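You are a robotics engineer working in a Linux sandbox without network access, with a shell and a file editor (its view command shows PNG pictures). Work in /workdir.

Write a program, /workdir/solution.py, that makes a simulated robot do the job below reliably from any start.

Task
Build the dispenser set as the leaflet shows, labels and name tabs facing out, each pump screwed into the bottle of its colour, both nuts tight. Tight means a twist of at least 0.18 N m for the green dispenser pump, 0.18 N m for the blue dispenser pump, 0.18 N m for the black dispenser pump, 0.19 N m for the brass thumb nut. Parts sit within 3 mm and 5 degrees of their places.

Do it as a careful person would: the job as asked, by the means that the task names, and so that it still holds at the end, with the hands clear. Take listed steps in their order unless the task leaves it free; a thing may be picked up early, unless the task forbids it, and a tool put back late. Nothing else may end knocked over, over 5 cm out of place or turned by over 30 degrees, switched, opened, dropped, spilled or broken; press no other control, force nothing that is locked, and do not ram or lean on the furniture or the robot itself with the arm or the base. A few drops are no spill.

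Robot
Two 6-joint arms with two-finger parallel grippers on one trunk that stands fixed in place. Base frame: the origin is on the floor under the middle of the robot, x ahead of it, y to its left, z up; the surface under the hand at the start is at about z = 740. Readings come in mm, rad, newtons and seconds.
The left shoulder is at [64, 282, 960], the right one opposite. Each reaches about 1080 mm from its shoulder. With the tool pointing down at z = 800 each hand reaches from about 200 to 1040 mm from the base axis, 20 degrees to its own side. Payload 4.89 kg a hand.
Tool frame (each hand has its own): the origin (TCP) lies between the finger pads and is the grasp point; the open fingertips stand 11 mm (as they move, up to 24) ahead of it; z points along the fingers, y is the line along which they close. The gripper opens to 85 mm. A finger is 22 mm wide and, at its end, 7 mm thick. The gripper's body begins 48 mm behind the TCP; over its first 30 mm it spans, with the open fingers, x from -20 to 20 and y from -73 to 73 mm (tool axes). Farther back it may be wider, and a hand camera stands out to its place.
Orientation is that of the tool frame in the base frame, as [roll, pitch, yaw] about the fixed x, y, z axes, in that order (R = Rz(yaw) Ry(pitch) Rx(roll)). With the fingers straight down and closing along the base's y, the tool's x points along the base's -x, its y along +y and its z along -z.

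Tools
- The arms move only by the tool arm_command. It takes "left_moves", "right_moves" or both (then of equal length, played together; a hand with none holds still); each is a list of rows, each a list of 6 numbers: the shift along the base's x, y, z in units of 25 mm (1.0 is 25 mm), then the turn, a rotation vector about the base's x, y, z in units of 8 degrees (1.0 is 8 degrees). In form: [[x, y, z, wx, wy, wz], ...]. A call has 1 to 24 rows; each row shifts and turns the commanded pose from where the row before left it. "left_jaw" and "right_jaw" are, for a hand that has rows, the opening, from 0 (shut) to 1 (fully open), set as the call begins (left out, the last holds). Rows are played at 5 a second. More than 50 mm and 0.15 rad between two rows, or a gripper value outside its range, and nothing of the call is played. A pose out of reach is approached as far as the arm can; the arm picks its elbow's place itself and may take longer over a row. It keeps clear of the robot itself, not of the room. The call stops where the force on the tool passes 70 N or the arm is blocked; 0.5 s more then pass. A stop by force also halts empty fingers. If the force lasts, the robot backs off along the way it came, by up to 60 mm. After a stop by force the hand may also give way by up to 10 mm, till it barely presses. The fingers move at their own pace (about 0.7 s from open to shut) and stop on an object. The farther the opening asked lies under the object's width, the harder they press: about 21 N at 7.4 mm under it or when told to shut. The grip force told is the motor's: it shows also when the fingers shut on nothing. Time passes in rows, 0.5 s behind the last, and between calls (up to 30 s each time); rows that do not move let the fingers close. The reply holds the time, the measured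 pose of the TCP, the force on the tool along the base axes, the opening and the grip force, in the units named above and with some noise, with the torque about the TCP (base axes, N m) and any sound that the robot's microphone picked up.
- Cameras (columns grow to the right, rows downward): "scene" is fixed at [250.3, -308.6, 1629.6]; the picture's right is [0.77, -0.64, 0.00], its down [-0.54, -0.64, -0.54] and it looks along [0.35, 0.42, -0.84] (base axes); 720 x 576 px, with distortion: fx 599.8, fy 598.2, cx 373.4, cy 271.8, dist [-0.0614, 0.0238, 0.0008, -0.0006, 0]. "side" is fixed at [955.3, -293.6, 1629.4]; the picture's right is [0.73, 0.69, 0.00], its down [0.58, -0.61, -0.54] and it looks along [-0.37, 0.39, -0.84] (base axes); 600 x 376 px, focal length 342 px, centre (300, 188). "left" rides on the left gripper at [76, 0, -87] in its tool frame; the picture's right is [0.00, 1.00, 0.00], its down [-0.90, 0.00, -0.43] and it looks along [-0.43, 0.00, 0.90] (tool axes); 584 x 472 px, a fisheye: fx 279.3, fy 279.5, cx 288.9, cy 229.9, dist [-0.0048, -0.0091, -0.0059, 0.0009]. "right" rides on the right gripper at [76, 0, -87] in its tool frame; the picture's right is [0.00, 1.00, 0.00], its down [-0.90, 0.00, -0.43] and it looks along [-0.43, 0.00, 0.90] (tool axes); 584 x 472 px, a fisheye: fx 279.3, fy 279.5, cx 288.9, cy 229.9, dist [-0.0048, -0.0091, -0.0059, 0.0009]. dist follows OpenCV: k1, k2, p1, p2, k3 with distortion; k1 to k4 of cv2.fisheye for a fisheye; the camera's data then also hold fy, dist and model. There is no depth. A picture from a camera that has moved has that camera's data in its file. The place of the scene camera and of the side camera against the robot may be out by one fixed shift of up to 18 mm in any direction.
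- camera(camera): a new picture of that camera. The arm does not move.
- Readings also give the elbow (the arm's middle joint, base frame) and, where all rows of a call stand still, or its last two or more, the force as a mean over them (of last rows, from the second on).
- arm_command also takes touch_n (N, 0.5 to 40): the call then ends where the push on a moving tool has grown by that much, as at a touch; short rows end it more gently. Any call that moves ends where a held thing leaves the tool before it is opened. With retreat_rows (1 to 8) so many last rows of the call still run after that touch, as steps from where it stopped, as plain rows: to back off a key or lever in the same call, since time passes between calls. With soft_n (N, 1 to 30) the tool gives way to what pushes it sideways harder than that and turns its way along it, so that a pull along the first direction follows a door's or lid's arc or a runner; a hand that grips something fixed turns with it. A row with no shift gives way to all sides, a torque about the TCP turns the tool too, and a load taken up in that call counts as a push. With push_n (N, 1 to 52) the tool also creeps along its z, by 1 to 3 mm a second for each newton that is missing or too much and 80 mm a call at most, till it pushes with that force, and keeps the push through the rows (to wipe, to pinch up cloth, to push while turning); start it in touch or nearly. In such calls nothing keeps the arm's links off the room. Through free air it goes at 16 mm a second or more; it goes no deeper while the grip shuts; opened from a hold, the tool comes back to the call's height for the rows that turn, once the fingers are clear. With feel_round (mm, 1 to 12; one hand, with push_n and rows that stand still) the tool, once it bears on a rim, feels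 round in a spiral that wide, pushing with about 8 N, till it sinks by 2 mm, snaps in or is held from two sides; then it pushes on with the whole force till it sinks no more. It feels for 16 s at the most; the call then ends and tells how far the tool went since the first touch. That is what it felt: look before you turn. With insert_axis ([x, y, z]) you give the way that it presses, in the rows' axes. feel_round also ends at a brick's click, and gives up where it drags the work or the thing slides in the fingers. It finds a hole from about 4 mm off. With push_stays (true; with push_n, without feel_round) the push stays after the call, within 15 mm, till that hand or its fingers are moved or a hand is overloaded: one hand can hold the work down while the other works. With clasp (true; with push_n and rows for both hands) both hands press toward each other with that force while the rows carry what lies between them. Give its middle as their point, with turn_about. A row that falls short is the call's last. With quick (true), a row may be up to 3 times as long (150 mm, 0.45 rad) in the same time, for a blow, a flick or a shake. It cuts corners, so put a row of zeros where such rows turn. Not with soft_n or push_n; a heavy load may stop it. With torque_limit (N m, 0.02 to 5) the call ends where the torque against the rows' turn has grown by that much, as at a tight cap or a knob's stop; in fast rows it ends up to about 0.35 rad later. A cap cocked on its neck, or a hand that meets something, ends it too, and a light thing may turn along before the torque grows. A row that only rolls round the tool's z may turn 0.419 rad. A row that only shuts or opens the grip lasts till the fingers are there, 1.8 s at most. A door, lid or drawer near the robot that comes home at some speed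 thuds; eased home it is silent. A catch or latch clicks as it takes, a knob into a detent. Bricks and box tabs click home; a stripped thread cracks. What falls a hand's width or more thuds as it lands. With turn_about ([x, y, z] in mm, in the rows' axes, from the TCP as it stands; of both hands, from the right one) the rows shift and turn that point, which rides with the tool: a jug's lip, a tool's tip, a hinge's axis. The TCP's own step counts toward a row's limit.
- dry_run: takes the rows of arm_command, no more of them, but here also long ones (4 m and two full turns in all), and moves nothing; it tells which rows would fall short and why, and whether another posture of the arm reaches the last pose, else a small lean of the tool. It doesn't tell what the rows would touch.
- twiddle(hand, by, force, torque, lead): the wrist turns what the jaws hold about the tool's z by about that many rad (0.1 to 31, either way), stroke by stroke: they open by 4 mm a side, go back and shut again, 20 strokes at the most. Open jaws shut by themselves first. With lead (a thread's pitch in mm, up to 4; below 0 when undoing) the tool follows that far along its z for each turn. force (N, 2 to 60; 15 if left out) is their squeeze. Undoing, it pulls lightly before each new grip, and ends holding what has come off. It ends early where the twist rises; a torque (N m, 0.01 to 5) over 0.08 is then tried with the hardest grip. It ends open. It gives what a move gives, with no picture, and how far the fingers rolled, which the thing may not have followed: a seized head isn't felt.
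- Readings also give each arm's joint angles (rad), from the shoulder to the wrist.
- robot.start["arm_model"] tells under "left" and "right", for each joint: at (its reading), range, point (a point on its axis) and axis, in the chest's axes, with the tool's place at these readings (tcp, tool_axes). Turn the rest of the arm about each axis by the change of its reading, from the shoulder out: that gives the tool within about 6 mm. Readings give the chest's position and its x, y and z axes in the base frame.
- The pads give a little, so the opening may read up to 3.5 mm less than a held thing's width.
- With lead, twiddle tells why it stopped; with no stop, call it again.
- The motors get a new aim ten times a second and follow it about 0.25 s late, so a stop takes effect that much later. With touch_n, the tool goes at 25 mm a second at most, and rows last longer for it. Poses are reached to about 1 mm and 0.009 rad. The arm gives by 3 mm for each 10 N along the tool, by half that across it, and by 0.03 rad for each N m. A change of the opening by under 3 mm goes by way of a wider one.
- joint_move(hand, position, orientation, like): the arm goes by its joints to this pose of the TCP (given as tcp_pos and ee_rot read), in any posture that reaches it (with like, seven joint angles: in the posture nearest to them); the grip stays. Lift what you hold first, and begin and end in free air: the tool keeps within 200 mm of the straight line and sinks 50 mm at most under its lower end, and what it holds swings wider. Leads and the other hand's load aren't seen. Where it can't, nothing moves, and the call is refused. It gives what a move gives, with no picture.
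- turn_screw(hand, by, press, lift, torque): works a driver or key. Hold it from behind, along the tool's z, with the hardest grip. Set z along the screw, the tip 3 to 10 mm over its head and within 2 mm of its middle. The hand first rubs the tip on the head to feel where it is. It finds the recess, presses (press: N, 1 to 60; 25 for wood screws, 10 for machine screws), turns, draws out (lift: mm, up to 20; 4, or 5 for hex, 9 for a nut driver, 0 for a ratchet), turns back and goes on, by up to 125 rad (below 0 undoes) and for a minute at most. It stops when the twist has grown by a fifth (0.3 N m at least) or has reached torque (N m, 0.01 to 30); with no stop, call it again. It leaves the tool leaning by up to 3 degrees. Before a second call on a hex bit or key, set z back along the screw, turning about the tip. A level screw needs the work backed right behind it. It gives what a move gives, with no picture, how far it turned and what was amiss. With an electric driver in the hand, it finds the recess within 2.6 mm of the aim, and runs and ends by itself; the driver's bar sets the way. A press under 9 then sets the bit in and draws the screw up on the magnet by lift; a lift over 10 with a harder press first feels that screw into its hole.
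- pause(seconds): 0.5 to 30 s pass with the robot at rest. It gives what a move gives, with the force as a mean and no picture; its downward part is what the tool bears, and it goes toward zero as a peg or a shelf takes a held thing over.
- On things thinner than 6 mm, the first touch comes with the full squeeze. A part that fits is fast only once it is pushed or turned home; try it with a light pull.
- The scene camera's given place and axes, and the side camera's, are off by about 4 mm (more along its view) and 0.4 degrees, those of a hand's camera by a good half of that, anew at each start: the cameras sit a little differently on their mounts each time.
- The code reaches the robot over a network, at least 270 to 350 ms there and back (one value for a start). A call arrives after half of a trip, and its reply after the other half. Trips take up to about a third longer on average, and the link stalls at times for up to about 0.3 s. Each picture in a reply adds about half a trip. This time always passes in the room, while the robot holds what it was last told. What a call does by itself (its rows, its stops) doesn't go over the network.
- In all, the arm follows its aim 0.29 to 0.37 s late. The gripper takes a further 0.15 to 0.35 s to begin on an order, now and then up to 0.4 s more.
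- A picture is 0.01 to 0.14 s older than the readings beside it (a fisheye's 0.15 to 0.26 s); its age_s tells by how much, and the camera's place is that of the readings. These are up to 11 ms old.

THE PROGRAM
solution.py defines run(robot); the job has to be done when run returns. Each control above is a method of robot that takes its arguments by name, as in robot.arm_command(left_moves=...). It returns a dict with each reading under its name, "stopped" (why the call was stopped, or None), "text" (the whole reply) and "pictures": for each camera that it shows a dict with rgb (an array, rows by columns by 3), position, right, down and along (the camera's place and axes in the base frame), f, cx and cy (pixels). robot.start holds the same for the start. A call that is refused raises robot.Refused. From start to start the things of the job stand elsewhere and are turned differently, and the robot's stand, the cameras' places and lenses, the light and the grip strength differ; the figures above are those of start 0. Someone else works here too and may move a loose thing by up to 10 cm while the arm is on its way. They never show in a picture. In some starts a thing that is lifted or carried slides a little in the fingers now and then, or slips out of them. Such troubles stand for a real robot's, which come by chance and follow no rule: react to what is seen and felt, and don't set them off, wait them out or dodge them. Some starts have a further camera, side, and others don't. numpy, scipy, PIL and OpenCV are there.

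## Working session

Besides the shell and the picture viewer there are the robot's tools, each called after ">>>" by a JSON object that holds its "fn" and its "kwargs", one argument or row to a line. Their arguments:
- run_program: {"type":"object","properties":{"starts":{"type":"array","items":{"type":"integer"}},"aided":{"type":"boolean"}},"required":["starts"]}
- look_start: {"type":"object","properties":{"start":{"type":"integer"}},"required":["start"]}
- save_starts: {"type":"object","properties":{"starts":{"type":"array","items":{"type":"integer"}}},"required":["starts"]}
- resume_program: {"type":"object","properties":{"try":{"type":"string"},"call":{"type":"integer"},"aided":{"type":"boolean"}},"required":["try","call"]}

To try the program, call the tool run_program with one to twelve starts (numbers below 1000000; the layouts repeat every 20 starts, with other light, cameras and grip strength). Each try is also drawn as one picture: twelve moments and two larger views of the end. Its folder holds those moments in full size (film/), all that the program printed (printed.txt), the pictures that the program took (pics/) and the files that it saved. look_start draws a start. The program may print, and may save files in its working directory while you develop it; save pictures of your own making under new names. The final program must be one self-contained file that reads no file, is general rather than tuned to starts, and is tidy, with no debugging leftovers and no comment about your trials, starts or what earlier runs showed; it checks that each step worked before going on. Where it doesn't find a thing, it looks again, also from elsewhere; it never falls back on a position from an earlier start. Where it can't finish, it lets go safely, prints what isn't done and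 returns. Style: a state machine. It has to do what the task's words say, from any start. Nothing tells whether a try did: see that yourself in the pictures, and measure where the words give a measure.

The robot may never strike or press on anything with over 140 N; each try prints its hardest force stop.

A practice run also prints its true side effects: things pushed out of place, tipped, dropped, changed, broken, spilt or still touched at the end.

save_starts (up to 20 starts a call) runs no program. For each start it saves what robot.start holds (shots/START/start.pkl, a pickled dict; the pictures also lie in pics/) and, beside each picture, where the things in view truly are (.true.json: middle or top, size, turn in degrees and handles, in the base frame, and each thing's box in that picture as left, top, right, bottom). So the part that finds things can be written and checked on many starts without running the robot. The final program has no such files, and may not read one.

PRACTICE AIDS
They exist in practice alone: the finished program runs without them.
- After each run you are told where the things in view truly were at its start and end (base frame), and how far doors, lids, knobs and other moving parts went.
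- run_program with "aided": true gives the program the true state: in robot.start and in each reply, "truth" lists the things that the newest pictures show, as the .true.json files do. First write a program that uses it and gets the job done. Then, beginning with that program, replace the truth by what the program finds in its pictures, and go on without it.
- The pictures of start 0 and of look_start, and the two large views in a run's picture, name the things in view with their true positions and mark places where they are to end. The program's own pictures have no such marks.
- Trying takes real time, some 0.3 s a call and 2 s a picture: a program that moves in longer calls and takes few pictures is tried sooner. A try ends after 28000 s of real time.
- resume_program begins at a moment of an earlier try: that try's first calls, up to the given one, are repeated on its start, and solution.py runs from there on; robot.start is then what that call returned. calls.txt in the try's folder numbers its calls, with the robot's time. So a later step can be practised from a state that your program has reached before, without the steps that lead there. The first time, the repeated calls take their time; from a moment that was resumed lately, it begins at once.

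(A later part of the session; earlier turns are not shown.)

```bash
cd /workdir; cat src/50_arm.py src/70_finding.py src/30_shapes.py
```

```text
# --------------------------------------------------------------------------
# One arm with its gripper and camera
# --------------------------------------------------------------------------

ROLL_LIMIT = 170.0
MOST_LEAN = 63.0

Posture = namedtuple("Posture", "spare fold bearing roll joints")


class Setback(Exception):
    """A step did not go as it should."""


class Arm:
    def __init__(self, robot, side):
        self.robot, self.side = robot, side
        self.reply = robot.start
        self.offset = np.zeros(3)
        self.aim = self.pose
        self.mount = Mount()
        self.outward = 1 if side == "left" else -1
        self.parking = Pose([380, 600 * self.outward, 1080], pointing_down())
        model = robot.start["arm_model"][side]
        points, axes = np.array(model["point"]), np.array(model["axis"])
        self.shoulder = np.array(robot.start["chest position"]) + points[0]
        self.wrist_offset = (points[6] - points[0]) @ axes[1]
        self.wrist_link = abs((points[6] - points[5]) @ axes[5])
        self.hand_length = abs((model["tcp"] - points[5]) @ axes[6])
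        self.full_stretch = length(np.cross(np.diff(points[[1, 3, 4]], axis=0), axes[1])).sum()

    def reading(self, name):
        return np.array(self.reply[f"{self.side}_{name}"], float)

    @property
    def pose(self):
        axes = Rotation.from_euler("xyz", self.reading("ee_rot")).as_matrix()
        return Pose(self.reading("tcp_pos") + self.offset, axes)

    @property
    def opening(self):
        return float(self.reading("width"))

    @property
    def torque(self):
        """The twist against turning clockwise, in N m."""
        return float(self.reading("ft_torque")[2])

    def calibrate(self, views):
        """Find by how much the readings of the tool's place are off against the places of its camera."""
        own = [view for view in views if view.mount is self.mount]
        terms = np.vstack([np.c_[view.tool.R, X, Y] for view in own])
        *_, x, y = np.linalg.lstsq(terms, np.concatenate([view.stated.p - view.tool.p for view in own]), rcond=None)[0]
        self.offset += [x, y, 0]
        self.aim = self.aim.shifted([x, y, 0])

    def posture(self, pose):
        """For a tool pose: how much further the arm could stretch and fold, the heading of its plane,
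        how far the last joint is from the middle of its range, and the joints' places from the shoulder out."""
        pointing = pose.R[:, 2]
        wrist = pose.p - self.hand_length * pointing - self.shoulder
        bearing = heading(wrist) - np.degrees(np.arcsin(np.clip(self.wrist_offset / length(wrist[:2]), -1, 1)))
        across = turn(bearing * Z) @ Y
        link = unit(np.cross(pointing, across))
        bend = wrist - self.wrist_link * link
        forearm_end = bend - self.wrist_offset * across
        stretch = length(forearm_end)
        rise = np.sqrt(max(self.full_stretch ** 2 - stretch ** 2, 0)) / 2
        elbow = 0.53 * forearm_end + rise * np.cross(forearm_end / stretch, across)
        roll = heading([-pose.R[:, 0] @ link, -pose.R[:, 1] @ link])
        aside = self.wrist_offset * across
        joints = self.shoulder + np.array([aside, elbow + aside, elbow, forearm_end, bend, wrist])
        fold = min(stretch - 165, forearm_end @ np.cross(across, Z) - 85)
        return Posture(self.full_stretch - stretch, fold, bearing, roll, joints)

    def strain(self, pose):
        """How awkward a pose is for the arm; endless if it is out of reach."""
        lean = 180 - pose.tilt
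        if lean > MOST_LEAN:
            return np.inf
        spare, fold, _, roll, _ = self.posture(pose)
        if min(spare, fold) < 14 or abs(roll) > ROLL_LIMIT - 5:
            return np.inf
        return 0.2 * max(60 - min(spare, fold), 0) + 0.02 * abs(roll) + 0.01 * lean ** 2

    def reaches(self, pose):
        return self.strain(pose) < np.inf

    def within_reach(self, pose):
        """The pose, drawn in or pushed out as far as the arm needs it."""
        for _ in range(4):
            spare, fold, bearing, _, _ = self.posture(pose)
            if min(spare, fold) >= 6:
                break
            pose = pose.shifted((min(spare - 6, 0) - min(fold - 6, 0)) * turn(bearing * Z) @ X)
        return pose

    def limbs(self, pose):
        """Balls that cover the arm down to the wrist."""
        joints = self.posture(pose).joints
        return balls(np.vstack([np.linspace(*link) for link in zip(joints, joints[1:], (8, 3, 8, 4, 3))]), 72)

    def split(self, pose):
        """The tool's yaw, counted within the wrist's range, and its lean as a rotation vector."""
        _, _, z, w = Rotation.from_matrix(pose.R @ pointing_down()).as_quat()
        posture = self.posture(pose)
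        near = posture.bearing + posture.roll
        yaw = near + wrap(2 * np.degrees(np.arctan2(z, w)) - near)
        return yaw, turn_of(turn(-yaw * Z) @ pose.R @ pointing_down())

    def line(self, start, end, speed):
        """The poses of the rows from one pose to another; fast lines ease in and out."""
        (yaw_a, lean_a), (yaw_b, lean_b) = self.split(start), self.split(end)
        angle = np.hypot(yaw_b - yaw_a, length(lean_b - lean_a))
        count = int(np.ceil(max(length(end.p - start.p) / (speed / 5), angle / 7.5, 1)))
        steps = np.r_[0.35, 0.7, np.ones(count - 2), 0.7, 0.35] if count > 2 and speed > 50 else np.ones(count)
        shares = np.cumsum(steps) / steps.sum()
        axes = [turn((yaw_a + share * (yaw_b - yaw_a)) * Z) @ turn(lean_a + share * (lean_b - lean_a)) @ pointing_down()
                for share in shares]
        return [self.within_reach(Pose(start.p + share * (end.p - start.p), R)) for share, R in zip(shares, axes)]

    def play(self, poses, opening=None, **options):
        """Move through these poses, one to a row. Gives the reason of a stop, or None."""
        if opening is not None:
            options[f"{self.side}_jaw"] = float(np.clip(opening / FULL_OPENING, 0, 1))
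        for first in range(0, len(poses), 24):
            track = [self.aim] + poses[first:first + 24]
            rows = [np.r_[(b.p - a.p) / 25, turn_of(b.R @ a.R.T) / 8].round(6).tolist()
                    for a, b in zip(track, track[1:])]
            self.reply = self.robot.arm_command(**{f"{self.side}_moves": rows}, **options)
            yields = "push_n" in options
            stop, drift = self.reply["stopped"], self.pose.p - track[-1].p
            if not stop and not yields and length(drift) > 8:
                stop = "short of its aim"
            self.aim = self.pose if stop or yields else track[-1].shifted(0.6 * drift * (length(drift) > 3))
            if stop:
                return stop
        return None

    def move(self, *targets, speed=220, opening=None):
        """Move through free air."""
        track = [self.aim, *targets]
        legs = [(a, b) for a, b in zip(track, track[1:]) if length(a.step_to(b)) > 0.01] or [track[:2]]
        stop = self.play([pose for a, b in legs for pose in self.line(a, b, speed)], opening)
        if stop:
            raise Setback(f"the {self.side} arm was {stop}")

    def settle(self, target, points=((0, 0, 0),), across=0.4, up=1.6):
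        """Correct the aim till these points of the tool frame are that near to their places.

        The arm ignores tiny moves, so each correction rides on a small hop.
        """
        for attempt in range(6):
            miss = target.at(points) - self.pose.at(points)
            if length(miss / [across, across, up]).max() < 1 + 0.15 * attempt:
                break
            gain = 0.8 if attempt == 0 else 0.5
            aim = self.aim.shifted(gain * miss.mean(0))
            if len(points) > 1:
                aim = aim.turned(0.5 * turn_of(target.R @ self.pose.R.T) * Z, aim.at(points).mean(0))
            self.play([aim.shifted(3 * Z), aim, aim])

    def feel(self, shift, force, speed=15):
        """Move by a shift, or till something pushes back. Tells whether it did."""
        return self.play(self.line(self.aim, self.aim.shifted(shift), speed), touch_n=force) is not None

    def twist(self, angle, step=23.5, pitch=0.0, rest=0, **options):
        """Turn clockwise about the vertical, following a thread. Gives the reason of a stop, or None."""
        angles = np.linspace(0, angle, int(abs(angle) / step) + 2)[1:]
        poses = [self.aim.turned(-part * Z).shifted(-pitch * part / 360 * Z) for part in angles]
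        return self.play(poses + rest * poses[-1:], **options)

    def grip(self, opening):
        """Set the fingers and wait till they stand."""
        self.play([self.aim] * 3, opening)
        return self.opening

    def look(self):
        self.reply = self.robot.pause(seconds=0.5)
        self.aim = self.aim.nudged(0.5 * self.aim.step_to(self.pose))
        picture = self.robot.camera(camera=self.side)["pictures"][self.side]
        return View(picture, self.mount, self.pose, self.opening)


# --------------------------------------------------------------------------
# Finding the parts in pictures
# --------------------------------------------------------------------------

def sight_base(views, near, radius, askew):
    """The best fit of the base within a radius of a point. Its row of pockets also fits one pocket off."""
    guesses = search(base_edges(16), disc(near, radius, 6), range(-askew, askew + 1, 4), views, 3.6)
    fits = [Fit(base_edges(8), guess @ Pose(pockets * POCKET_PITCH * Y), views, [10, 10, 0, 0, 0, 5])
            for guess in guesses for pockets in range(-2, 3)]
    return max(fits, key=lambda fit: fit.quality * fit.expected, default=None)


def fit_level(part, guess, views, reaches=(6, 4, 2.5, 2), rise=0):
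    """A part fitted without tilting it: it may have slid and turned, and be off in height by about the rise."""
    return Fit(part.edges_at(guess), guess, views, [4, 4, rise, 0, 0, 10], reaches)


def fit_free(part, guess, views, play=1.0):
    """A part fitted in all directions; play scales how far it may be from the guess."""
    spread = play * np.array([3, 3, 3, 3, 3, 0 if isinstance(part, Nut) else 8])
    return Fit(part.edges_at(guess), guess, views, spread, (8, 5, 3, 2, 2), frame=guess)


def unclaimed(bench, part, cores):
    """Those of the places for a part's core where no other part is."""
    for other in bench.parts:
        for solid in other.solids if other.pose and other is not part else ():
            cores = cores[solid.moved(other.pose).distance(cores) > (11 if other.colour == part.colour else 0)]
    return cores


def standing(bench, part, views, ground):
    """Fits of a part that stands upright, as it does where it is stored, over any of these points of the table."""
    fits = []
    for height in part.heights:
        cores = unclaimed(bench, part, part.likely(ground + height * Z + part.core, views))
        edges = part.edges_at(level(0, 0, bench.table + height))[::int(part.grain) // 2 + 1]
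        for guess in search(edges, cores - part.core, part.yaws, views, 0.6 * part.grain, 4):
            near = [view for view in views if view.shows(guess.at(part.core), 0.7 * part.grain)]
            turns = np.array([0, -0.5, 0.5]) * (part.yaws[1] - part.yaws[0]) if len(part.yaws) > 1 else [0]
            if len(near) > 1:
                tries = [fit_level(part, guess.turned(angle * Z), near) for angle in turns]
                fits.append(max(tries, key=lambda fit: fit.quality))
    return fits


def tumbled(bench, part, views, ground):
    """Fits of a part that lies any way up and on anything, over any of these points of the table."""
    random, origin = np.random.default_rng(0), Pose(-part.core)
    cores = (ground[:, None] + np.outer(np.arange(3, 180, part.grain), Z)).reshape(-1, 3)
    cores = unclaimed(bench, part, part.likely(cores, views))
    for solid in bench.fixtures:
        cores = cores[solid.distance(cores) > 0]
    for solid in bench.leaflets():
        cores = cores[(solid.distance(cores) > 0) | (cores[:, 2] < bench.table + 28)]
    if not len(cores):
        return []
    resting = np.c_[np.tile([0, 90], 2500), random.uniform(0, 360, 5000)]
    axes = np.vstack([Rotation.from_euler("xz", resting, degrees=True).as_matrix(),
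                      Rotation.from_quat(random.normal(size=(7000, 4))).as_matrix()])
    edges = part.edges[::int(part.grain) // 2 + 1].moved(origin)
    poses = [fit_free(part, guess @ origin, views, 2).pose
             for guess in climb(edges, random.choice(cores, len(axes)), axes, views, 0.7 * part.grain, 6)]
    borne = [pose for pose in poses if clearance(balls(pose.at(part.skin), 10), bench.solids(part), 0) < 0]
    return [squared(bench, part, pose, views) for pose in borne if len(unclaimed(bench, part, pose.at([part.core])))]


def squared(bench, part, pose, views):
    """A fit with the part standing straight or lying flat, on the table if that is near; unless it clearly leans."""
    free = fit_free(part, part.right_way_round(pose, views, part.pose or Pose()), views)
    pose = free.pose.turned(wrap(free.pose.tilt, 90) * unit(np.cross(free.pose.R[:, 2], Z)), free.pose.at(part.core))
    pose = fit_level(part, pose, views, rise=3).pose
    gap = part.bottom(pose) - bench.table
    fit = fit_level(part, pose.shifted(-gap * Z) if abs(gap) < 2.5 else pose, views)
    return fit if fit.quality > free.quality - 0.1 else free


def convincing(fits):
    """Those of the fits that are worth a closer look, the best first."""
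    return sorted((fit for fit in fits if fit.best_quality > 0.45), key=lambda fit: -fit.best_quality)


def sightings(bench, part, views, ground):
    """A few poses, all different, in which the views seem to show a part over these points of the table."""
    poses = []
    for fit in convincing(standing(bench, part, views, ground) + tumbled(bench, part, views, ground)):
        if all(length(fit.pose.at(part.core) - pose.at(part.core)) > 30 for pose in poses):
            poses.append(fit.pose)
    return poses[:3]


def measure(bench, part, views):
    """The pose of a part from close views of where it is thought to be, or None if they don't show it."""
    ground = disc(np.r_[part.pose.at(part.core)[:2], bench.table], 50, part.grain)
    odd = tumbled(bench, part, views, ground) + [squared(bench, part, part.pose, views)]
    usual = standing(bench, part, views, ground)
    fit = max(usual + odd, key=lambda fit: (fit.quality + fit.best_quality) / 2 + 0.1 * (fit in usual))
    if fit.best_quality < 0.6 or fit.doubt[:2].max() > 1.5:
        return None
    return part.right_way_round(fit.pose, views, part.pose)


def hold_in(view, part, hold):
    """How a part sits in the fingers: as it was taken, unless the view shows that it slid."""
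    pose = view.tool @ hold
    pads = view.tool @ Pose(15 * Z)
    fits = [Fit(part.edges, pose.turned(swing * pads.R[:, 1], pads.p), [view], [3, 1, 3, 1, 4, 1], (12, 8, 5, 3, 2, 2),
                frame=pads) for swing in (0, -12, 12, -24, 24, -36, 36)]
    fit = max(fits, key=lambda fit: fit.quality + 0.3 * (fit is fits[0]))
    if fit.quality < 0.5:
        return hold
    before, now = (way.at(fit.matches[0].point) for way in (pose, fit.pose))
    slides = length(view.project(now) - view.project(before)) * length(before - view.pose.p) / view.focal[0]
    return view.tool.inv() @ fit.pose if np.percentile(slides, 35) > 2.2 else hold


# --------------------------------------------------------------------------
# Shapes. An outline is a pair: points in the plane z = 0, and their outward normals.
# --------------------------------------------------------------------------

NO_FACE = np.zeros(3)


def bearings(angles):
    angles = np.radians(angles)
    return np.c_[np.cos(angles), np.sin(angles), 0 * angles]


def oval(half_x, half_y, angles):
    """The outline of an ellipse, where its normals have these headings."""
    normals, size = bearings(angles), [half_x, half_y, 0]
    return unit(normals * size) * size, normals


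def circle(radius, count):
    return oval(radius, radius, np.arange(count) * 360 / count)


def rectangle(half_x, half_y, spacing, radius=0.0):
    """The outline of a rectangle with rounded corners."""
    points, normals = [], []
    for quarter in range(4):
        half_out, half_side = np.roll([half_x, half_y], quarter)
        axes = turn(90 * quarter * Z)
        straight = half_side - radius
        count = int(np.ceil(2 * straight / spacing))
        for side in (np.arange(count) + 0.5) / count * 2 * straight - straight:
            points.append(axes @ [half_out, side, 0])
            normals.append(axes @ X)
        count = int(round(radius * np.pi / 2 / spacing))
        for normal in bearings((np.arange(count) + 0.5) / max(count, 1) * 90):
            points.append(axes @ ([half_out - radius, straight, 0] + radius * normal))
            normals.append(axes @ normal)
    return np.array(points), np.array(normals)


def teardrop(radius, tip_x, tip_radius, droop):
    """The outline of a pump's head, which sinks a little towards its tip."""
    share = np.linspace(0.1, 0.95, 9)
    share = np.r_[np.zeros(13), share, np.ones(5), share]
    normals = bearings(np.r_[np.arange(90, 271, 15), [283] * 9, np.arange(-60, 61, 30), [77] * 9])
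    radii = radius + share * (tip_radius - radius) + 2 * share * (1 - share)
    return normals * radii[:, None] + np.outer(share, tip_x * X) - np.outer(share ** 2, droop * Z), normals


def rim(outline, middle, colour):
    """The edge of an opening in a level face."""
    points, normals = outline
    return Edges(points + middle, np.cross(Z, normals), normals, Z, NO_FACE, colour)


def border(outline, z, out, colour):
    """The upper or lower edge of what is printed round an upright prism."""
    points, normals = outline
    return Edges(points + z * Z, np.cross(Z, normals), out, normals, NO_FACE, colour)


def slab(outline, bottom, top, colour):
    """The upper and lower edges of an upright prism, as far as they bound it in a view."""
    points, normals = outline
    lower, upper = (Edges(points + z * Z, np.cross(Z, normals), normals + 0.3 * face, face, normals, colour)
                    for z, face in ((bottom, -Z), (top, Z)))
    return lower + upper


def flanks(outline, heights, colour):
    """The upright lines that bound a prism in a view."""
    normals = np.tile(bearings(np.arange(5, 360, 10)), (len(heights), 1))
    points = outline[0][(outline[0] @ normals.T).argmax(0)] + np.outer(np.repeat(heights, 36), Z)
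    return Edges(points, Z, normals, normals @ turn(5 * Z), normals @ turn(-5 * Z), colour)


# The base's frame lies on the table under the middle pocket; the name tabs are on its -x side.
BASE_TOP = 32.0
POCKET_PITCH = 72.0
POST_Y = 128.0
TROUGH_X = -47.0
SLOT_X = -78.0


@functools.cache
def base_edges(spacing):
    edges = slab(rectangle(61.9, 145.9, 2 * spacing), 0, BASE_TOP, "wood").moved(Pose(-30 * X))
    for y in (-POCKET_PITCH, 0, POCKET_PITCH):
        edges += rim(rectangle(19.85, 25.3, spacing, 16.3), [0, y, BASE_TOP], "shade")
        edges += rim(rectangle(3.1, 27.6, spacing), [SLOT_X, y, BASE_TOP], "shade")
    return edges
```

```bash
cd /workdir; cat src/10_geometry.py; cat dev/hooks.py dev/logged.py dev/ds.py dev/raw.py dev/ed.py
```

```text
import enum
import functools
import itertools
from collections import Counter, namedtuple

import cv2
import numpy as np
from scipy.spatial import ConvexHull
from scipy.spatial.transform import Rotation

# Lengths are in mm and angles in degrees, unless a name says otherwise.

# --------------------------------------------------------------------------
# Geometry
# --------------------------------------------------------------------------

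X, Y, Z = np.eye(3)


def turn(vector):
    """The rotation matrix of a rotation vector."""
    return cv2.Rodrigues(np.radians(np.asarray(vector, float)))[0]


def turn_of(matrix):
    """The rotation vector of a rotation matrix."""
    return Rotation.from_matrix(matrix).as_rotvec(degrees=True)


def wrap(angle, period=360.0):
    return (angle + period / 2) % period - period / 2


def dot(first, second):
    return np.einsum("...i,...i", first, second)


def length(vector):
    return np.sqrt(dot(vector, vector))


def unit(vector):
    return vector / (length(vector)[..., None] + 1e-12)


def heading(vector):
    return float(np.degrees(np.arctan2(vector[1], vector[0])))


class Pose:
    """A frame: its origin p, and its axes as the columns of R."""

    def __init__(self, p=(0, 0, 0), R=None):
        self.p = np.array(p, float)
        self.R = np.eye(3) if R is None else np.array(R, float)

    def __matmul__(self, other):
        return Pose(self.at(other.p), self.R @ other.R)

    def __repr__(self):
        x, y, z = self.p
        return f"[{x:.1f}, {y:.1f}, {z:.1f}] yaw {self.yaw:.1f} tilt {self.tilt:.1f}"

    def at(self, points):
        return np.asarray(points, float) @ self.R.T + self.p

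    def inv(self):
        return Pose(-self.p @ self.R, self.R.T)

    def shifted(self, shift):
        return Pose(self.p + shift, self.R)

    def at_height(self, z):
        return Pose([self.p[0], self.p[1], z], self.R)

    def turned(self, vector, about=None):
        """Turned about the outer frame's axes, through a point (or its own origin)."""
        about = self.p if about is None else about
        matrix = turn(vector)
        return Pose(about + matrix @ (self.p - about), matrix @ self.R)

    def nudged(self, step):
        """Shifted by step[:3] and turned by step[3:], in its own axes."""
        return self @ Pose(step[:3], turn(step[3:]))

    def step_to(self, other):
        """The step with which nudged() gives the other pose."""
        relative = self.inv() @ other
        return np.r_[relative.p, turn_of(relative.R)]

    @property
    def yaw(self):
        return heading(self.R[:, 0])

    @property
    def tilt(self):
        return float(np.degrees(np.arccos(np.clip(self.R[2, 2], -1, 1))))


def level(x, y, z, yaw=0.0):
    return Pose([x, y, z], turn(yaw * Z))


def pointing_down(yaw=0.0, lean=0.0):
    """Tool axes. At yaw 0 the fingers close along y; a lean points them towards +x."""
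    return turn(yaw * Z) @ turn(-lean * Y) @ np.diag([-1.0, 1.0, -1.0])


def corners(xs, ys, zs):
    return np.array(list(itertools.product(xs, ys, zs)), float)


def disc(centre, radius, step):
    """The points of a level grid around a centre, the nearest first."""
    ticks = np.arange(-(radius // step), radius // step + 1) * step
    shifts = corners(ticks, ticks, [0])
    shifts = shifts[np.argsort(length(shifts), kind="stable")]
    return centre + shifts[length(shifts) <= radius]


def skin(block, spacing):
    """Points all over the convex hull of a set of points."""
    hull = ConvexHull(block)
    points = [block[hull.vertices]]
    for a, b, c in block[hull.simplices]:
        count = int(length(np.array([a - b, b - c, c - a])).max() / spacing * 2) + 1
        u, v = np.triu_indices(count + 1)
        points.append((np.outer(u, a) + np.outer(v - u, b) + np.outer(count - v, c)) / count)
    points = np.vstack(points)
    return points[np.unique(np.rint(points / spacing), axis=0, return_index=True)[1]]


def balls(points, radius):
    """Rows of x, y, z and radius."""
    return np.c_[points, np.full(len(points), float(radius))]


class Solid:
    """A box whose upright edges are rounded. A single number for an axis is a half size."""

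    def __init__(self, xs, ys, zs, radius=0.0, frame=Pose()):
        self.bounds = np.array([(-span, span) if np.isscalar(span) else span for span in (xs, ys, zs)], float)
        self.radius, self.frame = radius, frame
        self.middle = frame.at(self.bounds.mean(1))
        self.half = np.ptp(self.bounds, axis=1) / 2
        self.extent = abs(frame.R) @ self.half

    def moved(self, pose):
        return Solid(*self.bounds, self.radius, pose @ self.frame)

    def distance(self, points):
        over = abs((points - self.middle) @ self.frame.R) - self.half
        flat, up = over[..., :2] + self.radius, over[..., 2]
        side = length(np.maximum(flat, 0)) + np.minimum(flat.max(-1), 0) - self.radius
        return np.hypot(np.maximum(side, 0), np.maximum(up, 0)) + np.minimum(np.maximum(side, up), 0)

    def far_side(self, eye, rays):
        """How far from the eye each ray leaves the solid; endless if it misses."""
        half = self.half - 0.15 * self.radius * (X + Y)
        start, rays = (eye - self.middle) @ self.frame.R, rays @ self.frame.R + 1e-9
        enters, leaves = (-start / rays - abs(half / rays)).max(-1), (-start / rays + abs(half / rays)).min(-1)
        return np.where(leaves > np.maximum(enters, 0), leaves, np.inf)

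    def block(self):
        """The solid as a convex set of points."""
        core = corners(*np.outer(self.half - [self.radius, self.radius, 0], (-1, 1)))
        ring = np.array([turn(angle * Z) @ X for angle in range(0, 360, 30)]) * self.radius
        points = np.unique((core[:, None] + ring).reshape(-1, 3).round(6), axis=0)
        return self.middle + points @ self.frame.R.T


def clearance(spheres, solids, enough):
    """How far some balls keep off the solids, counted up to what is enough."""
    points, radii = spheres[:, :3], spheres[:, 3]
    margin = radii.max() + enough
    low, high = points.min(0), points.max(0)
    middle, extent = (low + high) / 2, (high - low) / 2 + margin
    gap = enough
    for solid in solids:
        if (abs(solid.middle - middle) < solid.extent + extent).all():
            near = (abs(points - solid.middle) < solid.extent + margin).all(1)
            gap = (solid.distance(points[near]) - radii[near]).min(initial=gap)
    return gap


# --------------------------------------------------------------------------
# The hand's shape, in the tool frame
# --------------------------------------------------------------------------

FULL_OPENING = 85.0
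CAMERA = np.array([76.0, 0.0, -87.0])


def fingertip(opening):
    """How far the fingertips stand ahead of the TCP."""
    return float(np.interp(opening, [0, 20, 28, 38, 48, 60, 72, 85],
                           [23.7, 23.9, 23.5, 22.6, 21.2, 18.9, 15.7, 11.0]))


def gripper_blocks(opening):
    """The fingers, their links and the palm, as convex sets of points in the tool frame."""
    half, tip = opening / 2, fingertip(opening)
    knuckle_y = np.interp(opening, [0, 38, 85], [62, 67, 69])
    knuckle_z = np.interp(opening, [0, 38, 85], [-62, -75, -91])
    pad = corners((-11, 11), (half, half + 7.5), (tip, tip - 38))
    back = corners((-11, 11), (half + 6, half + 13), (tip - 6, tip - 38))
    links = np.vstack([corners((-14, 14), (half + 1, half + 13), [tip - 38]),
                       corners((-14, 14), [half + 31], [tip - 45]),
                       corners((-14, 14), [knuckle_y], [knuckle_z]),
                       corners((-20, 20), (half + 1, half + 13), [tip - 46]),
                       corners((-20, 20), (6, 30), [-84])])
    palm = np.vstack([corners((-12, 12), (-20, 20), [-49]), corners((-18, 18), (-40, 40), [-85])])
    return [block * [1, side, 1] for block in (pad, back, links) for side in (-1, 1)] + [palm]


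@functools.cache
def hand_balls(opening):
    """Balls that cover the hand, with some room to spare."""
    blocks = gripper_blocks(opening) + [corners((-54, -30), (-22, 22), (-85, -121)),
                                        corners((64, 97), (-16, 16), (-84, -115)),
                                        corners((35, 66), (-16, 16), (-105, -126)),
                                        corners((-20, 20), (-45, 45), (-85, -102)),
                                        Solid(38, 38, (-205, -102), 38).block()]
    return np.vstack([balls(skin(block, 5), 1.5) for block in blocks[:4]]
                     + [balls(skin(block, 9), 4) for block in blocks[4:]])


def backed_off(tool, rise):
    """The tool raised by so much, along a way on which the open fingers slide off what is between them."""
    closing = tool.R[:, 1]
    way = Z - closing[2] * closing
    return tool.shifted(rise * way / way[2])


def viewpoint(target, distance, bearing, slant):
    """The tool pose whose camera looks at a target along a bearing, slant degrees off the vertical."""
    axes = pointing_down(bearing, slant - 15)
    return Pose(target - distance * pointing_down(bearing, slant)[:, 2] - axes @ CAMERA, axes)


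"""Development only: drop parts on purpose to get pictures of fallen parts; test that threads stay tight."""
from logged import *
import logged,os,re,random
def start_no():
    m=re.search(r'start(\d+)',os.getcwd()); return int(m[1]) if m else None
def drop(s,rng):
    arm,part=s.arm,s.part
    def move(*route,**k):
        del arm.move
        tr=[arm.aim,*route]
        poses=[p for a,b in zip(tr,tr[1:]) if length(a.step_to(b))>.01 for p in arm.line(a,b,150)]
        k=rng.randint(1,max(len(poses)-2,1)); k0=max(k-2,0)
        if k0: arm.play(poses[:k0])
        s.robot.note('DROP',part.name,poses[k-1]@s.hold)
        if isinstance(part,Bottle) and rng.random()<.6: arm.move(arm.aim.shifted(10*Z).turned(28*turn(rng.uniform(0,360)*Z)@X)); arm.grip(70)
        else: arm.play(poses[k0:k+2],arm.opening+8)
        arm.move(arm.aim.shifted(40*Z))
        raise Setback('DROP '+part.name)
    arm.move=move
    try: s.carry()
    finally: arm.__dict__.pop('move',None)
class Drops(Logged):
    P=(.3,.3,.3,.3,.6,.6,.5,.5,.5,.5,.5,.5,.5); MOST=9
    def take_stock(s,v):
        super().take_stock(v); r=s.rng=random.Random()
        s.drop={p.name for p,q in zip(s.bench.parts,s.P) if r.random()<q}; s.reviewed=True
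    def place(s):
        if s.part.name in s.drop: s.drop.remove(s.part.name); s.force=s.rng.random()<.6; drop(s,s.rng)
        return super().place()
    force=False
    def step(s,state):
        if state is State.PICK and s.force:
            s.force=False; p=s.part
            if p.top(p.pose)<s.bench.table+50 and p.bottom(p.pose)<s.bench.table+2: state=State.DRAG; s.setbacks[p]-=1
        if state is State.SCREW: s.part.finished=True; return State.CHOOSE
        if state is State.CHOOSE and s.part and not s.part.finished and s.setbacks[s.part]>=s.MOST:
            p=s.part; print('SKIP',p.name); p.finished=True
            if isinstance(p,Bottle): s.bench.partner(p,Pump).finished=True
            if isinstance(p,Bar): s.bench.parts[4].finished=s.bench.parts[5].finished=True
        return super().step(state)
class Tight(Logged):
    def review(s):
        out=super().review()
        for p in s.bench.parts[4:9:2]:
            s.part=p; s.robot.note('STATE RETIGHT',p.name); arm=s.go_over_thread(); arm.look(); s.tell('before',p,p.pose)
            if isinstance(p,Pump): s.tell('before',s.bench.partner(p,Bottle),p.pose)
            s.take_thread(); ok=s.tighten(50); arm.grip(p.turning.opening); s.rise(); arm.look(); s.tell('after %s'%ok,p,p.pose)
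            if isinstance(p,Pump): s.tell('after',s.bench.partner(p,Bottle),p.pose)
        return State.END
def mixed(robot):
    n=start_no(); print('cwd',os.getcwd()[-30:])
    return (Data if (n%2 if n is not None else random.random()<.5) else Tight)(robot)
class Nuts(Logged):
    def yaw(s):
        s.robot.camera(camera=s.arm.side); t=s.true(s.part,s.part.goal.p); return t and t.get('yaw')
    def tighten(s,room):
        tw=s.arm.twist; L=[]
        def twist(*a,**k):
            o=tw(*a,**k); L.append(f'{s.arm.torque:.2f}/{s.yaw()}/w{s.arm.opening:.1f}'); return o
        s.arm.twist=twist; y=s.yaw()
        try: return super().tighten(room)
        finally: del s.arm.twist; s.robot.note('TIGHTEN',s.part.name,f'z{s.arm.pose.p[2]:.1f} g{s.arm.reading("grip_force"):.0f}',y,*L)
    def choose(s):
        if not s.bench.parts[5].finished: return super().choose()
        for p in s.bench.parts[4:6]:
            s.part=p; s.robot.note('STATE RETIGHT',p.name); arm=s.go_over_thread()
            s.take_thread(); ok=s.tighten(20); arm.grip(p.turning.opening); s.rise()
        return State.END
class One(Logged):
    FORCE=0
    def step(s,state):
        if state is State.CHOOSE and s.part and s.part.finished or state is State.SCREW: return State.END
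        if state is State.PICK and One.FORCE: One.FORCE-=1; state=State.DRAG
        return super().step(state)
"""Development wrapper: the real Job, with a log. The truth is only written to the log."""
from core import *
import core,io,traceback
from rec import Rec
from aid import myname,tpose
SCREW=True; RESUME=None; HOOK=None; LIMIT=2400; SKIP=False
class Logged(Job):
    def __init__(s,robot):
        robot.start.setdefault('arm_model',pickle.load(open('/workdir/shots/6/start.pkl','rb'))['arm_model'])
        super().__init__(Rec(robot)); s.t0=time.time()
    def true(s,part,near):
        ts=[t for t in s.robot.now if myname(t["name"])==part.name or ('nut' in t['name'] and 'nut' in part.name)]
        return min(ts,key=lambda t:length(np.array(t['centre'])-near)) if ts else None
    def tell(s,w,part,pose):
        t=s.true(part,pose.p if pose else part.goal.p)
        s.robot.note('  BELIEF',w,part.name,pose,'| TRUE',t and (tpose(t),t['tilt']))
    def step(s,state):
        s.robot.tag=f"{state.name} {s.part.name if s.part and state is not State.CHOOSE else ''}"
        s.robot.note('STATE',s.robot.tag,s.robot.last['time_s'],round(time.time()-s.t0),round(time.process_time()))
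        s.dump(state)
        if time.time()-s.t0>LIMIT: print('WATCHDOG'); return State.END
        if state is State.SCREW and not SCREW: s.part.finished=True; s.reviewed=True; return State.CHOOSE
        try: return super().step(state)
        except (Setback,s.robot.Refused) as e: s.robot.note('SETBACK',e); print(f'#{s.robot.n}',end=' '); raise
    def dump(s,state):
        class P(pickle.Pickler):
            def persistent_id(_,o):
                if o is s.robot: return 'robot'
                if isinstance(o,View): return 'none'
                if isinstance(o,dict) and 'time_s' in o: return 'reply'
        b=io.BytesIO(); P(b).dump((state,vars(s)))
        with open('states.pkl','ab') as f: pickle.dump((s.robot.n,b.getvalue()),f)
    def resume(s,run,n):
        state,v=restore(run,n,s.robot); vars(s).update(v); s.t0=time.time(); s.robot.n=n
        s.dump=lambda st: None
        def first(): del s.survey,s.dump; s.cal(); return state
        s.survey=first
    def cal(s): pickle.dump(dict(base=(s.bench.base.p,s.bench.base.R),left=s.arms[0].mount.error,right=s.arms[1].mount.error,offset=[a.offset for a in s.arms]),open('cal.pkl','wb'))
    def take_stock(s,views):
        s.robot.note('BASE',s.bench.base,round(Fit.last.quality,2),[a.mount.error for a in s.arms],[a.offset for a in s.arms]); s.cal()
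        super().take_stock(views)
        keep=s.robot.now; s.robot.now=[t for P in s.robot.shots for t in P['truth'] or ()]
        for p in s.bench.parts: s.tell('stock m=%d'%p.measured,p,p.pose)
        s.robot.now=keep
    def guesses(s):
        for g in super().guesses(): s.tell('guess',s.part,g); yield g
    def close_on(s,w):
        if s.robot.tag.startswith('PICK'): t=s.transfer; s.robot.note('  TRANSFER',t.arm.side,'w',t.grasp.width,'tool',t.source@t.grasp.pose,'to',t.target,'tool',t.target@t.grasp.pose)
        super().close_on(w)
    def last_look(s,g):
        try: o=super().last_look(g)
        except Setback: s.tell('over-miss',s.part,s.part.pose); raise
        s.tell('over',s.part,o); return o
    def seen_in_set(s,p,v):
        o=super().seen_in_set(p,v); s.tell('set',p,o); return o
def restore(run,n,robot):
    with open(glob.glob(f'/workdir/runs/{run}*/states.pkl')[0],'rb') as f:
        got=None
        while f.peek(1):
            k,b=pickle.load(f)
            if k==n: got=b
    class U(pickle.Unpickler):
        def find_class(s,m,n):
            if run<'017' and n in('Transfer','Rest'): return type(n,(),{'__new__':lambda c,*a: object.__new__(c)})
            return super().find_class(m,n)
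        def persistent_load(_,k): return {'robot':robot,'none':None,'reply':robot.start}[k]
    return U(io.BytesIO(got)).load()
def spy(j):
    fi=Fit.__init__
    def init(s,*a,**k): fi(s,*a,**k); Fit.last=s
    Fit.__init__=init
    def q(): f=getattr(Fit,'last',None); return '' if not f else f'q {f.quality:.2f} {f.best_quality:.2f} n {f.expected:.0f}'
    m,h,t=core.measure,core.hold_in,j.tell
    def measure(b,p,v):
        o=m(b,p,v)
        if len(v)>1: j.tell('measure',p,o)
        return o
    def hold_in(v,p,hold):
        o=h(v,p,hold); j.tell('held'+(' SLID' if o is not hold else ''),p,v.tool@o); j.robot.note('  HOLDFIT',(v.tool@hold).step_to(Fit.last.pose),'EXP',v.tool@hold); return o
    core.measure,core.hold_in=measure,hold_in
    Logged.tell0=Logged.tell
    Logged.tell=lambda s,w,p,pose: s.tell0(w+('' if 'stock' in w else ' '+q()),p,pose)
def run(robot):
    j=(HOOK or Logged)(robot); spy(j)
    if RESUME: j.resume(*RESUME)
    try: j.run()
    except Exception: traceback.print_exc(file=sys.stdout)
    print(f'calls {j.robot.n} real {time.time()-j.t0:.0f} cpu {time.process_time():.0f}')
from core import *
from aid import myname,tpose
RUNS=['011_start%d'%s for s in (104,105,109,110,114,117,118)]
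class DS:
    def __init__(s,run):
        s.run=run; s.S=load(run); c=pickle.load(open(f'/workdir/runs/{run}/cal.pkl','rb')); s.base=Pose(*c['base']); s.M={h:Mount() for h in('left','right')}
        for h in s.M: s.M[h].error=c[h]
        s.V={}; s.off=dict(zip(('left','right'),c.get('offset',(0,0))))
    def view(s,i):
        if i not in s.V: v=s.V[i]=mkview(s.S[i],s.M); v.i=i; v.tool=v.tool.shifted(s.off[v.P['cam']])
        return s.V[i]
    def tagged(s,tag): return [s.view(i) for i,P in enumerate(s.S) if P['tag'].startswith(tag)]
    def groups(s,tag=''):
        out=[]
        for i,P in enumerate(s.S):
            if out and out[-1][0]==P['tag'] and P['n']-s.S[i-1]['n']<7: out[-1][1].append(i)
            else: out.append((P['tag'],[i]))
        return [(t,[s.view(i) for i in g]) for t,g in out if t.startswith(tag)]
    def truths(s,v,name): return [t for t in v.P['truth'] if myname(t['name'])==name or ('nut' in name and 'nut' in t['name'])]
    def true(s,v,name):
        tool=toolof(v.P['read'],v.P['cam']); ts=s.truths(v,name)
        return tpose(min(ts,key=lambda t:length(np.array(t['centre'])-tool.p))) if ts else None
    def state(s,n):
        """The job as it was at the last state that began by call n."""
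        import logged
        ks=[]
        with open(f'/workdir/runs/{s.run}/states.pkl','rb') as f:
            while f.peek(1): ks.append(pickle.load(f)[0])
        class R: start=pickle.load(open('/workdir/shots/6/start.pkl','rb'))
        st,v=logged.restore(s.run,max(k for k in ks if k<=n),R); j=Job.__new__(Job); vars(j).update(v); return j
"""Bench and views for runs without a log."""
from plan20 import *
import json
def bench_for(s,upto):
    s%=20; st=pickle.load(open(f'/workdir/shots/{s}/start.pkl','rb'))
    class R: start=st
    A=[Arm(R,h) for h in('left','right')]
    for a in A: a.aim=a.parking
    B=Bench(level(*BS[s],740),A); T=truth(s); nuts=[t for t in T if 'nut' in t['name']]; nuts.sort(key=lambda t:length(t['centre']-B.parts[4].goal.p))
    for i,p in enumerate(B.parts):
        t=nuts.pop(0) if isinstance(p,Nut) else [t for t in T if myname(t['name'])==p.name][0]
        p.seen_at(tpose(t))
        if i<upto: p.pose=p.goal; p.seated=p.finished=p.taken=True
    B.st=st
    return B
def views_for(B,run,s,ns,opening=85):
    out=[]
    for n in ns:
        f=glob.glob(f'/workdir/runs/{run}_start{s}/pics/{n:03d}_*.png')[0]; P=json.load(open(f[:-3]+'json')); P['rgb']=cv2.imread(f)[...,::-1].copy(); h=f.split('_')[-1][:-4]
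        cam=lambda P:Pose(P['position'],np.array([P[k] for k in('right','down','along')]).T)
        rel=cam(B.st['pictures'][h]).inv()@toolof(B.st,h)
        out.append(View(P,B.arms[h=='right'].mount,cam(P)@rel,opening))
    return out
def chain(b,p):
    p0=p.pose; s=''; t=time.time()
    for k in range(5):
        if b.delivery(p,p.pose): s+=' OK'; break
        tr=b.detour(p,p.pose) or b.extraction(p)
        if not tr:
            u=next(b.drags(p),None)
            if u: s+=f' PUSH{u.arm.side[0]}{u.shift[:2].round()}l{180-u.tool.tilt:.0f}'; p.pose=p.pose.shifted(.9*u.shift); continue
            s+=' NONE'; break
        s+=f' {"X" if tr.way_in.any() else ""}{tr.arm.side[0]}w{tr.grasp.width:.0f}c{tr.cost:.0f}l{180-(tr.source@tr.grasp.pose).tilt:.0f}>t{tr.target.tilt:.0f}l{180-(tr.target@tr.grasp.pose).tilt:.0f}'; p.pose=tr.target
    p.pose=p0; return s+f' {time.time()-t:.0f}s'
if __name__=='__main__':
    B=bench_for(507,4); p=B.parts[4]; p.taken=True; p.pose=level(764,-135,778); V=[v.heed(B.solids(p),B.decoys(p)) for v in views_for(B,'018',507,(417,421,424))]
    p.pose=measure(B,p,V); print(p.pose,chain(B,p))
    B=bench_for(509,2); p=B.parts[2]; p.taken=True; p.pose=None; V=views_for(B,'018',509,(208,211,215))
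    f=Fit(base_edges(5), B.base, V, [3, 3, 0, 0, 0, 1.5], (8, 5, 3, 2, 2)); print(f.pose,f.quality); f=sight_base(V,B.base.p,110,20); print(f.pose,f.quality); B.move_base(f.pose)
    V=[v.heed(B.solids(p),B.decoys(p)) for v in V]
    p.pose=sightings(B,p,V,disc(np.array([640,140,740]),100,4))[0]; print(p.pose,chain(B,p))
import glob
def F(n): return glob.glob(f'/workdir/src/{n}*')[0] if isinstance(n,int) else '/workdir/'+n
def sub(n,a,b):
    f=F(n); s=open(f).read(); assert a in s,(f,a); open(f,'w').write(s.replace(a,b))
def between(n,a,b,new):
    f=F(n); s=open(f).read(); i=s.index(a); j=s.index(b,i+1) if b else len(s); open(f,'w').write(s[:i]+new+s[j:])
```

```bash
cd /workdir/dev; export OMP_NUM_THREADS=1 OPENBLAS_NUM_THREADS=1; cat build lg rng bl; cat k2.py; ./rng 022 702 170 235 170
```

```text
#!/bin/bash
cd /workdir
if [ "$1" = dev ]; then
printf "import sys; sys.path.insert(0,'/workdir/dev')\nimport logged\n$2\nrun=logged.run\n" > solution.py
else
cat src/*.py > solution.py
fi
python3 -c "import ast;ast.parse(open('solution.py').read())"
#!/bin/bash
d=/workdir/runs/$1_start$2; [ -d $d ] || d=$(ls -d /workdir/runs/$1* | head -1)
cat $d/log.txt | grep -v "pump head" | sed -E "s/the force on the tool changed by.*//; s/  */ /g; s/stopped in row ([0-9]+) \([a-z ]*\):/STOP\1/; s/dispenser //; s/ None$//; s/'//g; s/, /,/g; s/\.0([],])/\1/g; s/\[-?[23]\.[0-9]*,-?0[.0-9]*,/[/; s/(left|right)_jaw/jaw/; s/; the commanded.*//; s/push_n: [0-9]*,feel_round: [0-9.]*,insert_axis: .0,0,-1./FEEL/; s/the (left|right) tool went since the first touch/went/"
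#!/bin/bash
/workdir/dev/lg $1 $2 | awk -v a=$3 -v b=$4 '{n=substr($1,2)+0} n>=a && n<=b' | sed -E 's/arm //; s/ T \[[^]]*\]//; s/the torque grew.*//; s/BELIEF //; s/ yaw / /g; s/ tilt / t/g; s/ g ([0-9]+)\.[0-9]/ g\1/' | grep -v -E "STATE CHOOSE" | cut -c1-${5:-150}
#!/bin/bash
/workdir/dev/rng $1 $2 $3 $4 400 | grep -E "TRUE|TRANSFER|SETBACK|DROP|STOP" | sed -E 's/([0-9]{2})\.[0-9]([],\ ])/\1\2/g; s/\{touch_n.*\} //; s/ name tab/ tab/; s/TRUE/T/; s/ n [0-9]+//; s/TRANSFER/TR/' | cut -c1-${5:-160}
from ds import *
from raw import chain
for run,n in (('019_start616',120),('019_start608',356)):
    j=DS(run).state(n); print(j.part.name,j.part.pose,chain(j.bench,j.part)); u=next(j.bench.drags(j.part),None); print(u and (u.tool,u.shift))
d=DS('019_start603'); j=d.state(140); B,p=j.bench,j.part; V=[d.view(i).heed(B.solids(p),B.decoys(p)) for i,P in enumerate(d.S) if P['n'] in(141,144,147)]
S=sightings(B,p,V,disc(np.r_[p.last_seen[:2],B.table],200,p.grain)); print(p.last_seen,S)
p.pose=S[0]; print(chain(B,p))
#171 shot 41 right FIND blue bottle
#172 r 16 {jaw: 1.0} [657.5,29.6,871.3] [3.141] w 85.0 g0 F [0,0.2,-0.4] 
#174 shot 42 right FIND blue bottle
#175 r 16 {jaw: 1.0} [652.4,36,870.2] [-1.576] w 85.0 g0 F [0.1,-0.6,0.4] 
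#177 shot 43 right FIND blue bottle
#177 measure q 0.96 0.98 n 137 blue bottle [665.3,104.2,761.4] 1.9 t90.0 | TRUE ([668,40,731] 2.0 t0,90)
#177 STATE PICK blue bottle 424.5 377 62
#178 r 24 [386.1,-587.4,1080.3] [-3.105] w 85.0 g0 F [-0.1,1.4,0.6] 
#179 r 1 [380,-602.9,1080.4] [3.141] w 85.0 g0 F [-0.8,-0.6,-0.1] 
#180 l 24 {jaw: 0.35} [629.2,-56,866.6] [-1.236] w 30.2 g0 F [0,-0.9,-0.8] 
#181 l 2 {jaw: 0.35} [632,-52.6,824.2] [-1.234] w 30.2 g0 F [-0.5,0.6,1] 
#182 l 1 [634.8,-53.2,819.3] [-1.235] w 30.2 g0 F [-0.2,0,1.1] 
#183 l 2 {touch_n: 4} [636.2,-53,811.8] [-1.235] w 30.2 g0 F [0.8,0.1,-0.1] 
#184 l 3 [637.4,-50.5,812.6] [-1.236] w 30.2 g0 F [0,-0.4,-0.1] 
#185 l 3 [637.3,-50.6,812.5] [-1.236] w 30.2 g0 F [-0.4,0.1,-0.1] 
#186 l 10 {touch_n: 4} [651.1,-34.3,790.8] [-1.236] w 30.2 g0 F [0.1,0.2,-0.2] STOP9 
#186 SETBACK the fingers met something over the blue bottle
#186 STATE RECOVER blue bottle 453.2 391 66
#187 l 3 {jaw: 0.43} [650.1,-33.5,791.5] [-1.236] w 36.4 g0 F [0.28,0.21,1.95] 
#188 l 9 {touch_n: 10} [628.9,-58.6,823.1] [-1.236] w 36.4 g0 F [0.8,-0.7,-0.5] 
#189 l 24 [393.1,557.2,1078.8] [-3.025] w 36.4 g0 F [0.2,-0.2,0] 
#190 l 2 [378.8,600.4,1081.3] [-3.138] w 36.4 g0 F [0.1,0.1,1.1] 
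#190 STATE FIND blue bottle 465.2 397 66
#190 guess q 0.96 0.98 n 137 blue bottle [665.3,104.2,761.4] 1.9 t90.0 | TRUE ([669,40,730] 2.0 t0,90)
#191 l 24 {jaw: 1.0} [669,13.7,872.5] [1.573] w 85.3 g0 F [-0.9,-0.5,-0.9] 
#193 shot 44 left FIND blue bottle
#194 l 15 {jaw: 1.0} [673.7,19.1,869.4] [3.14] w 85.3 g0 F [0.3,0.1,0.1] 
#196 shot 45 left FIND blue bottle
#197 l 16 {jaw: 1.0} [669.3,24.6,869.4] [-1.571] w 85.3 g0 F [-0.5,-0.4,-0.6] 
#199 shot 46 left FIND blue bottle
#199 measure q 0.94 0.95 n 139 blue bottle [666.7,104.4,760.4] 2.0 t90.1 | TRUE ([669,40,730] 2.0 t0,90)
#199 STATE PICK blue bottle 484.4 410 69
#200 l 24 [380.4,597.4,1081] [-3.14] w 85.3 g0 F [-0.1,-0.4,-0.5] 
#201 r 24 {jaw: 0.35} [632.2,-53.9,824.4] [1.899] w 30.4 g0 F [1.1,0.3,-0.8] 
#202 r 1 [637.2,-51.6,817.9] [1.899] w 30.2 g0 F [0,0.8,0.3] 
#203 r 2 {touch_n: 4} [640.6,-50,811.8] [1.899] w 30.2 g0 F [-0.6,-0.1,0.4] 
#204 r 3 [641.8,-51.3,812.1] [1.899] w 30.2 g0 F [0,-0.1,0.5] 
#205 r 3 [641.2,-51.9,812] [1.899] w 30.5 g0 F [0.2,-0.1,-0.8] 
#206 r 3 [640.8,-51.6,812.7] [1.899] w 30.5 g0 F [0,-0.2,-1.4] 
#207 r 11 {touch_n: 4} [655.6,-34.7,790.6] [1.899] w 30.1 g0 F [0.1,0.8,0] STOP9 
#207 SETBACK the fingers met something over the blue bottle
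#207 STATE RECOVER blue bottle 513.2 425 74
#208 r 3 {jaw: 0.42} [655.2,-34.8,791.3] [1.899] w 35.9 g0 F [0.32,0.34,1.82] 
#209 r 10 {touch_n: 10} [634.7,-59.4,823.8] [1.899] w 35.9 g0 F [0.1,0,-0.2] 
#210 r 24 [379.1,-599.6,1079.1] [3.14] w 35.9 g0 F [0.5,0.3,-0.3] 
#210 STATE FIND blue bottle 524.0 431 74
#210 guess q 0.94 0.95 n 139 blue bottle [666.7,104.4,760.4] 2.0 t90.1 | TRUE ([670,41,731] -1.0 t0,90)
#211 r 24 {jaw: 1.0} [669.1,14,882.8] [1.574] w 85.0 g0 F [0.1,-0.1,0.3] 
#212 r 1 {jaw: 1.0} [669.6,14.9,868.6] [1.574] w 85.0 g0 F [-0.8,0.3,0.5] 
#214 shot 47 right FIND blue bottle
#215 r 15 {jaw: 1.0} [675.3,21.3,868] [3.138] w 85.0 g0 F [-0.8,-0.6,0.3] 
#217 shot 48 right FIND blue bottle
#218 r 16 {jaw: 1.0} [670.4,26.2,868.7] [-1.569] w 85.0 g0 F [0.5,0.7,-0.1] 
#220 shot 49 right FIND blue bottle
#220 measure q 0.92 0.94 n 140 blue bottle [670.2,104.5,761.6] -0.8 t90.0 | TRUE ([670,41,731] -1.0 t0,90)
#220 STATE PICK blue bottle 544.3 443 77
#221 r 24 [387.8,-588.1,1082.5] [-3.106] w 85.0 g0 F [-0.1,-0.1,-0.4] 
#222 r 1 [381.5,-599.6,1079.8] [-3.141] w 85.0 g0 F [0.4,0.3,-0.5] 
#223 l 24 {jaw: 0.35} [633.3,-50.7,871.8] [-1.313] w 29.9 g0 F [0.5,-0.1,1] 
#224 l 2 {jaw: 0.35} [633.2,-52.2,829.1] [-1.313] w 29.9 g0 F [0.3,-0.4,0] 
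#225 l 1 [636.7,-50.8,821.7] [-1.314] w 29.9 g0 F [0.1,0.9,-0.3] 
#226 l 2 {touch_n: 4} [640.6,-50,816] [-1.314] w 29.9 g0 F [-0.1,-0.2,0.1] 
#227 l 3 [638.9,-50.2,814.3] [-1.314] w 29.9 g0 F [0.3,-0.2,-0.6] 
#228 l 3 [640.3,-48.9,816.8] [-1.314] w 29.9 g0 F [0.8,-0.2,-0.2] 
#229 l 3 [640.8,-50.3,815.7] [-1.314] w 29.9 g0 F [-0.4,0,-0.2] 
#230 l 3 [639.6,-49.6,815.5] [-1.314] w 29.9 g0 F [0.2,-0.6,-0.1] 
#231 l 11 {touch_n: 4} [654,-33.8,790.1] [-1.314] w 29.9 g0 F [0.2,0.1,0.6] STOP10 
#231 SETBACK the fingers met something over the blue bottle
#231 STATE RECOVER blue bottle 577.6 460 82
#232 l 3 {jaw: 0.42} [653.9,-34,791.1] [-1.314] w 36.1 g0 F [0.16,0.14,2.07] 
#233 l 10 {touch_n: 10} [635,-55.4,822.8] [-1.314] w 36.1 g0 F [0.4,0,0.5] 
#234 l 24 [396.2,555.5,1078] [-3.032] w 36.1 g0 F [1,0.4,0.7] 
#235 l 2 [380.6,600.9,1079.4] [-3.141] w 36.1 g0 F [0.1,-0.5,0.2] 
#235 STATE FIND blue bottle 589.9 467 82
#235 guess q 0.92 0.94 n 140 blue bottle [670.2,104.5,761.6] -0.8 t90.0 | TRUE ([670,41,730] 0.0 t0,90)
```

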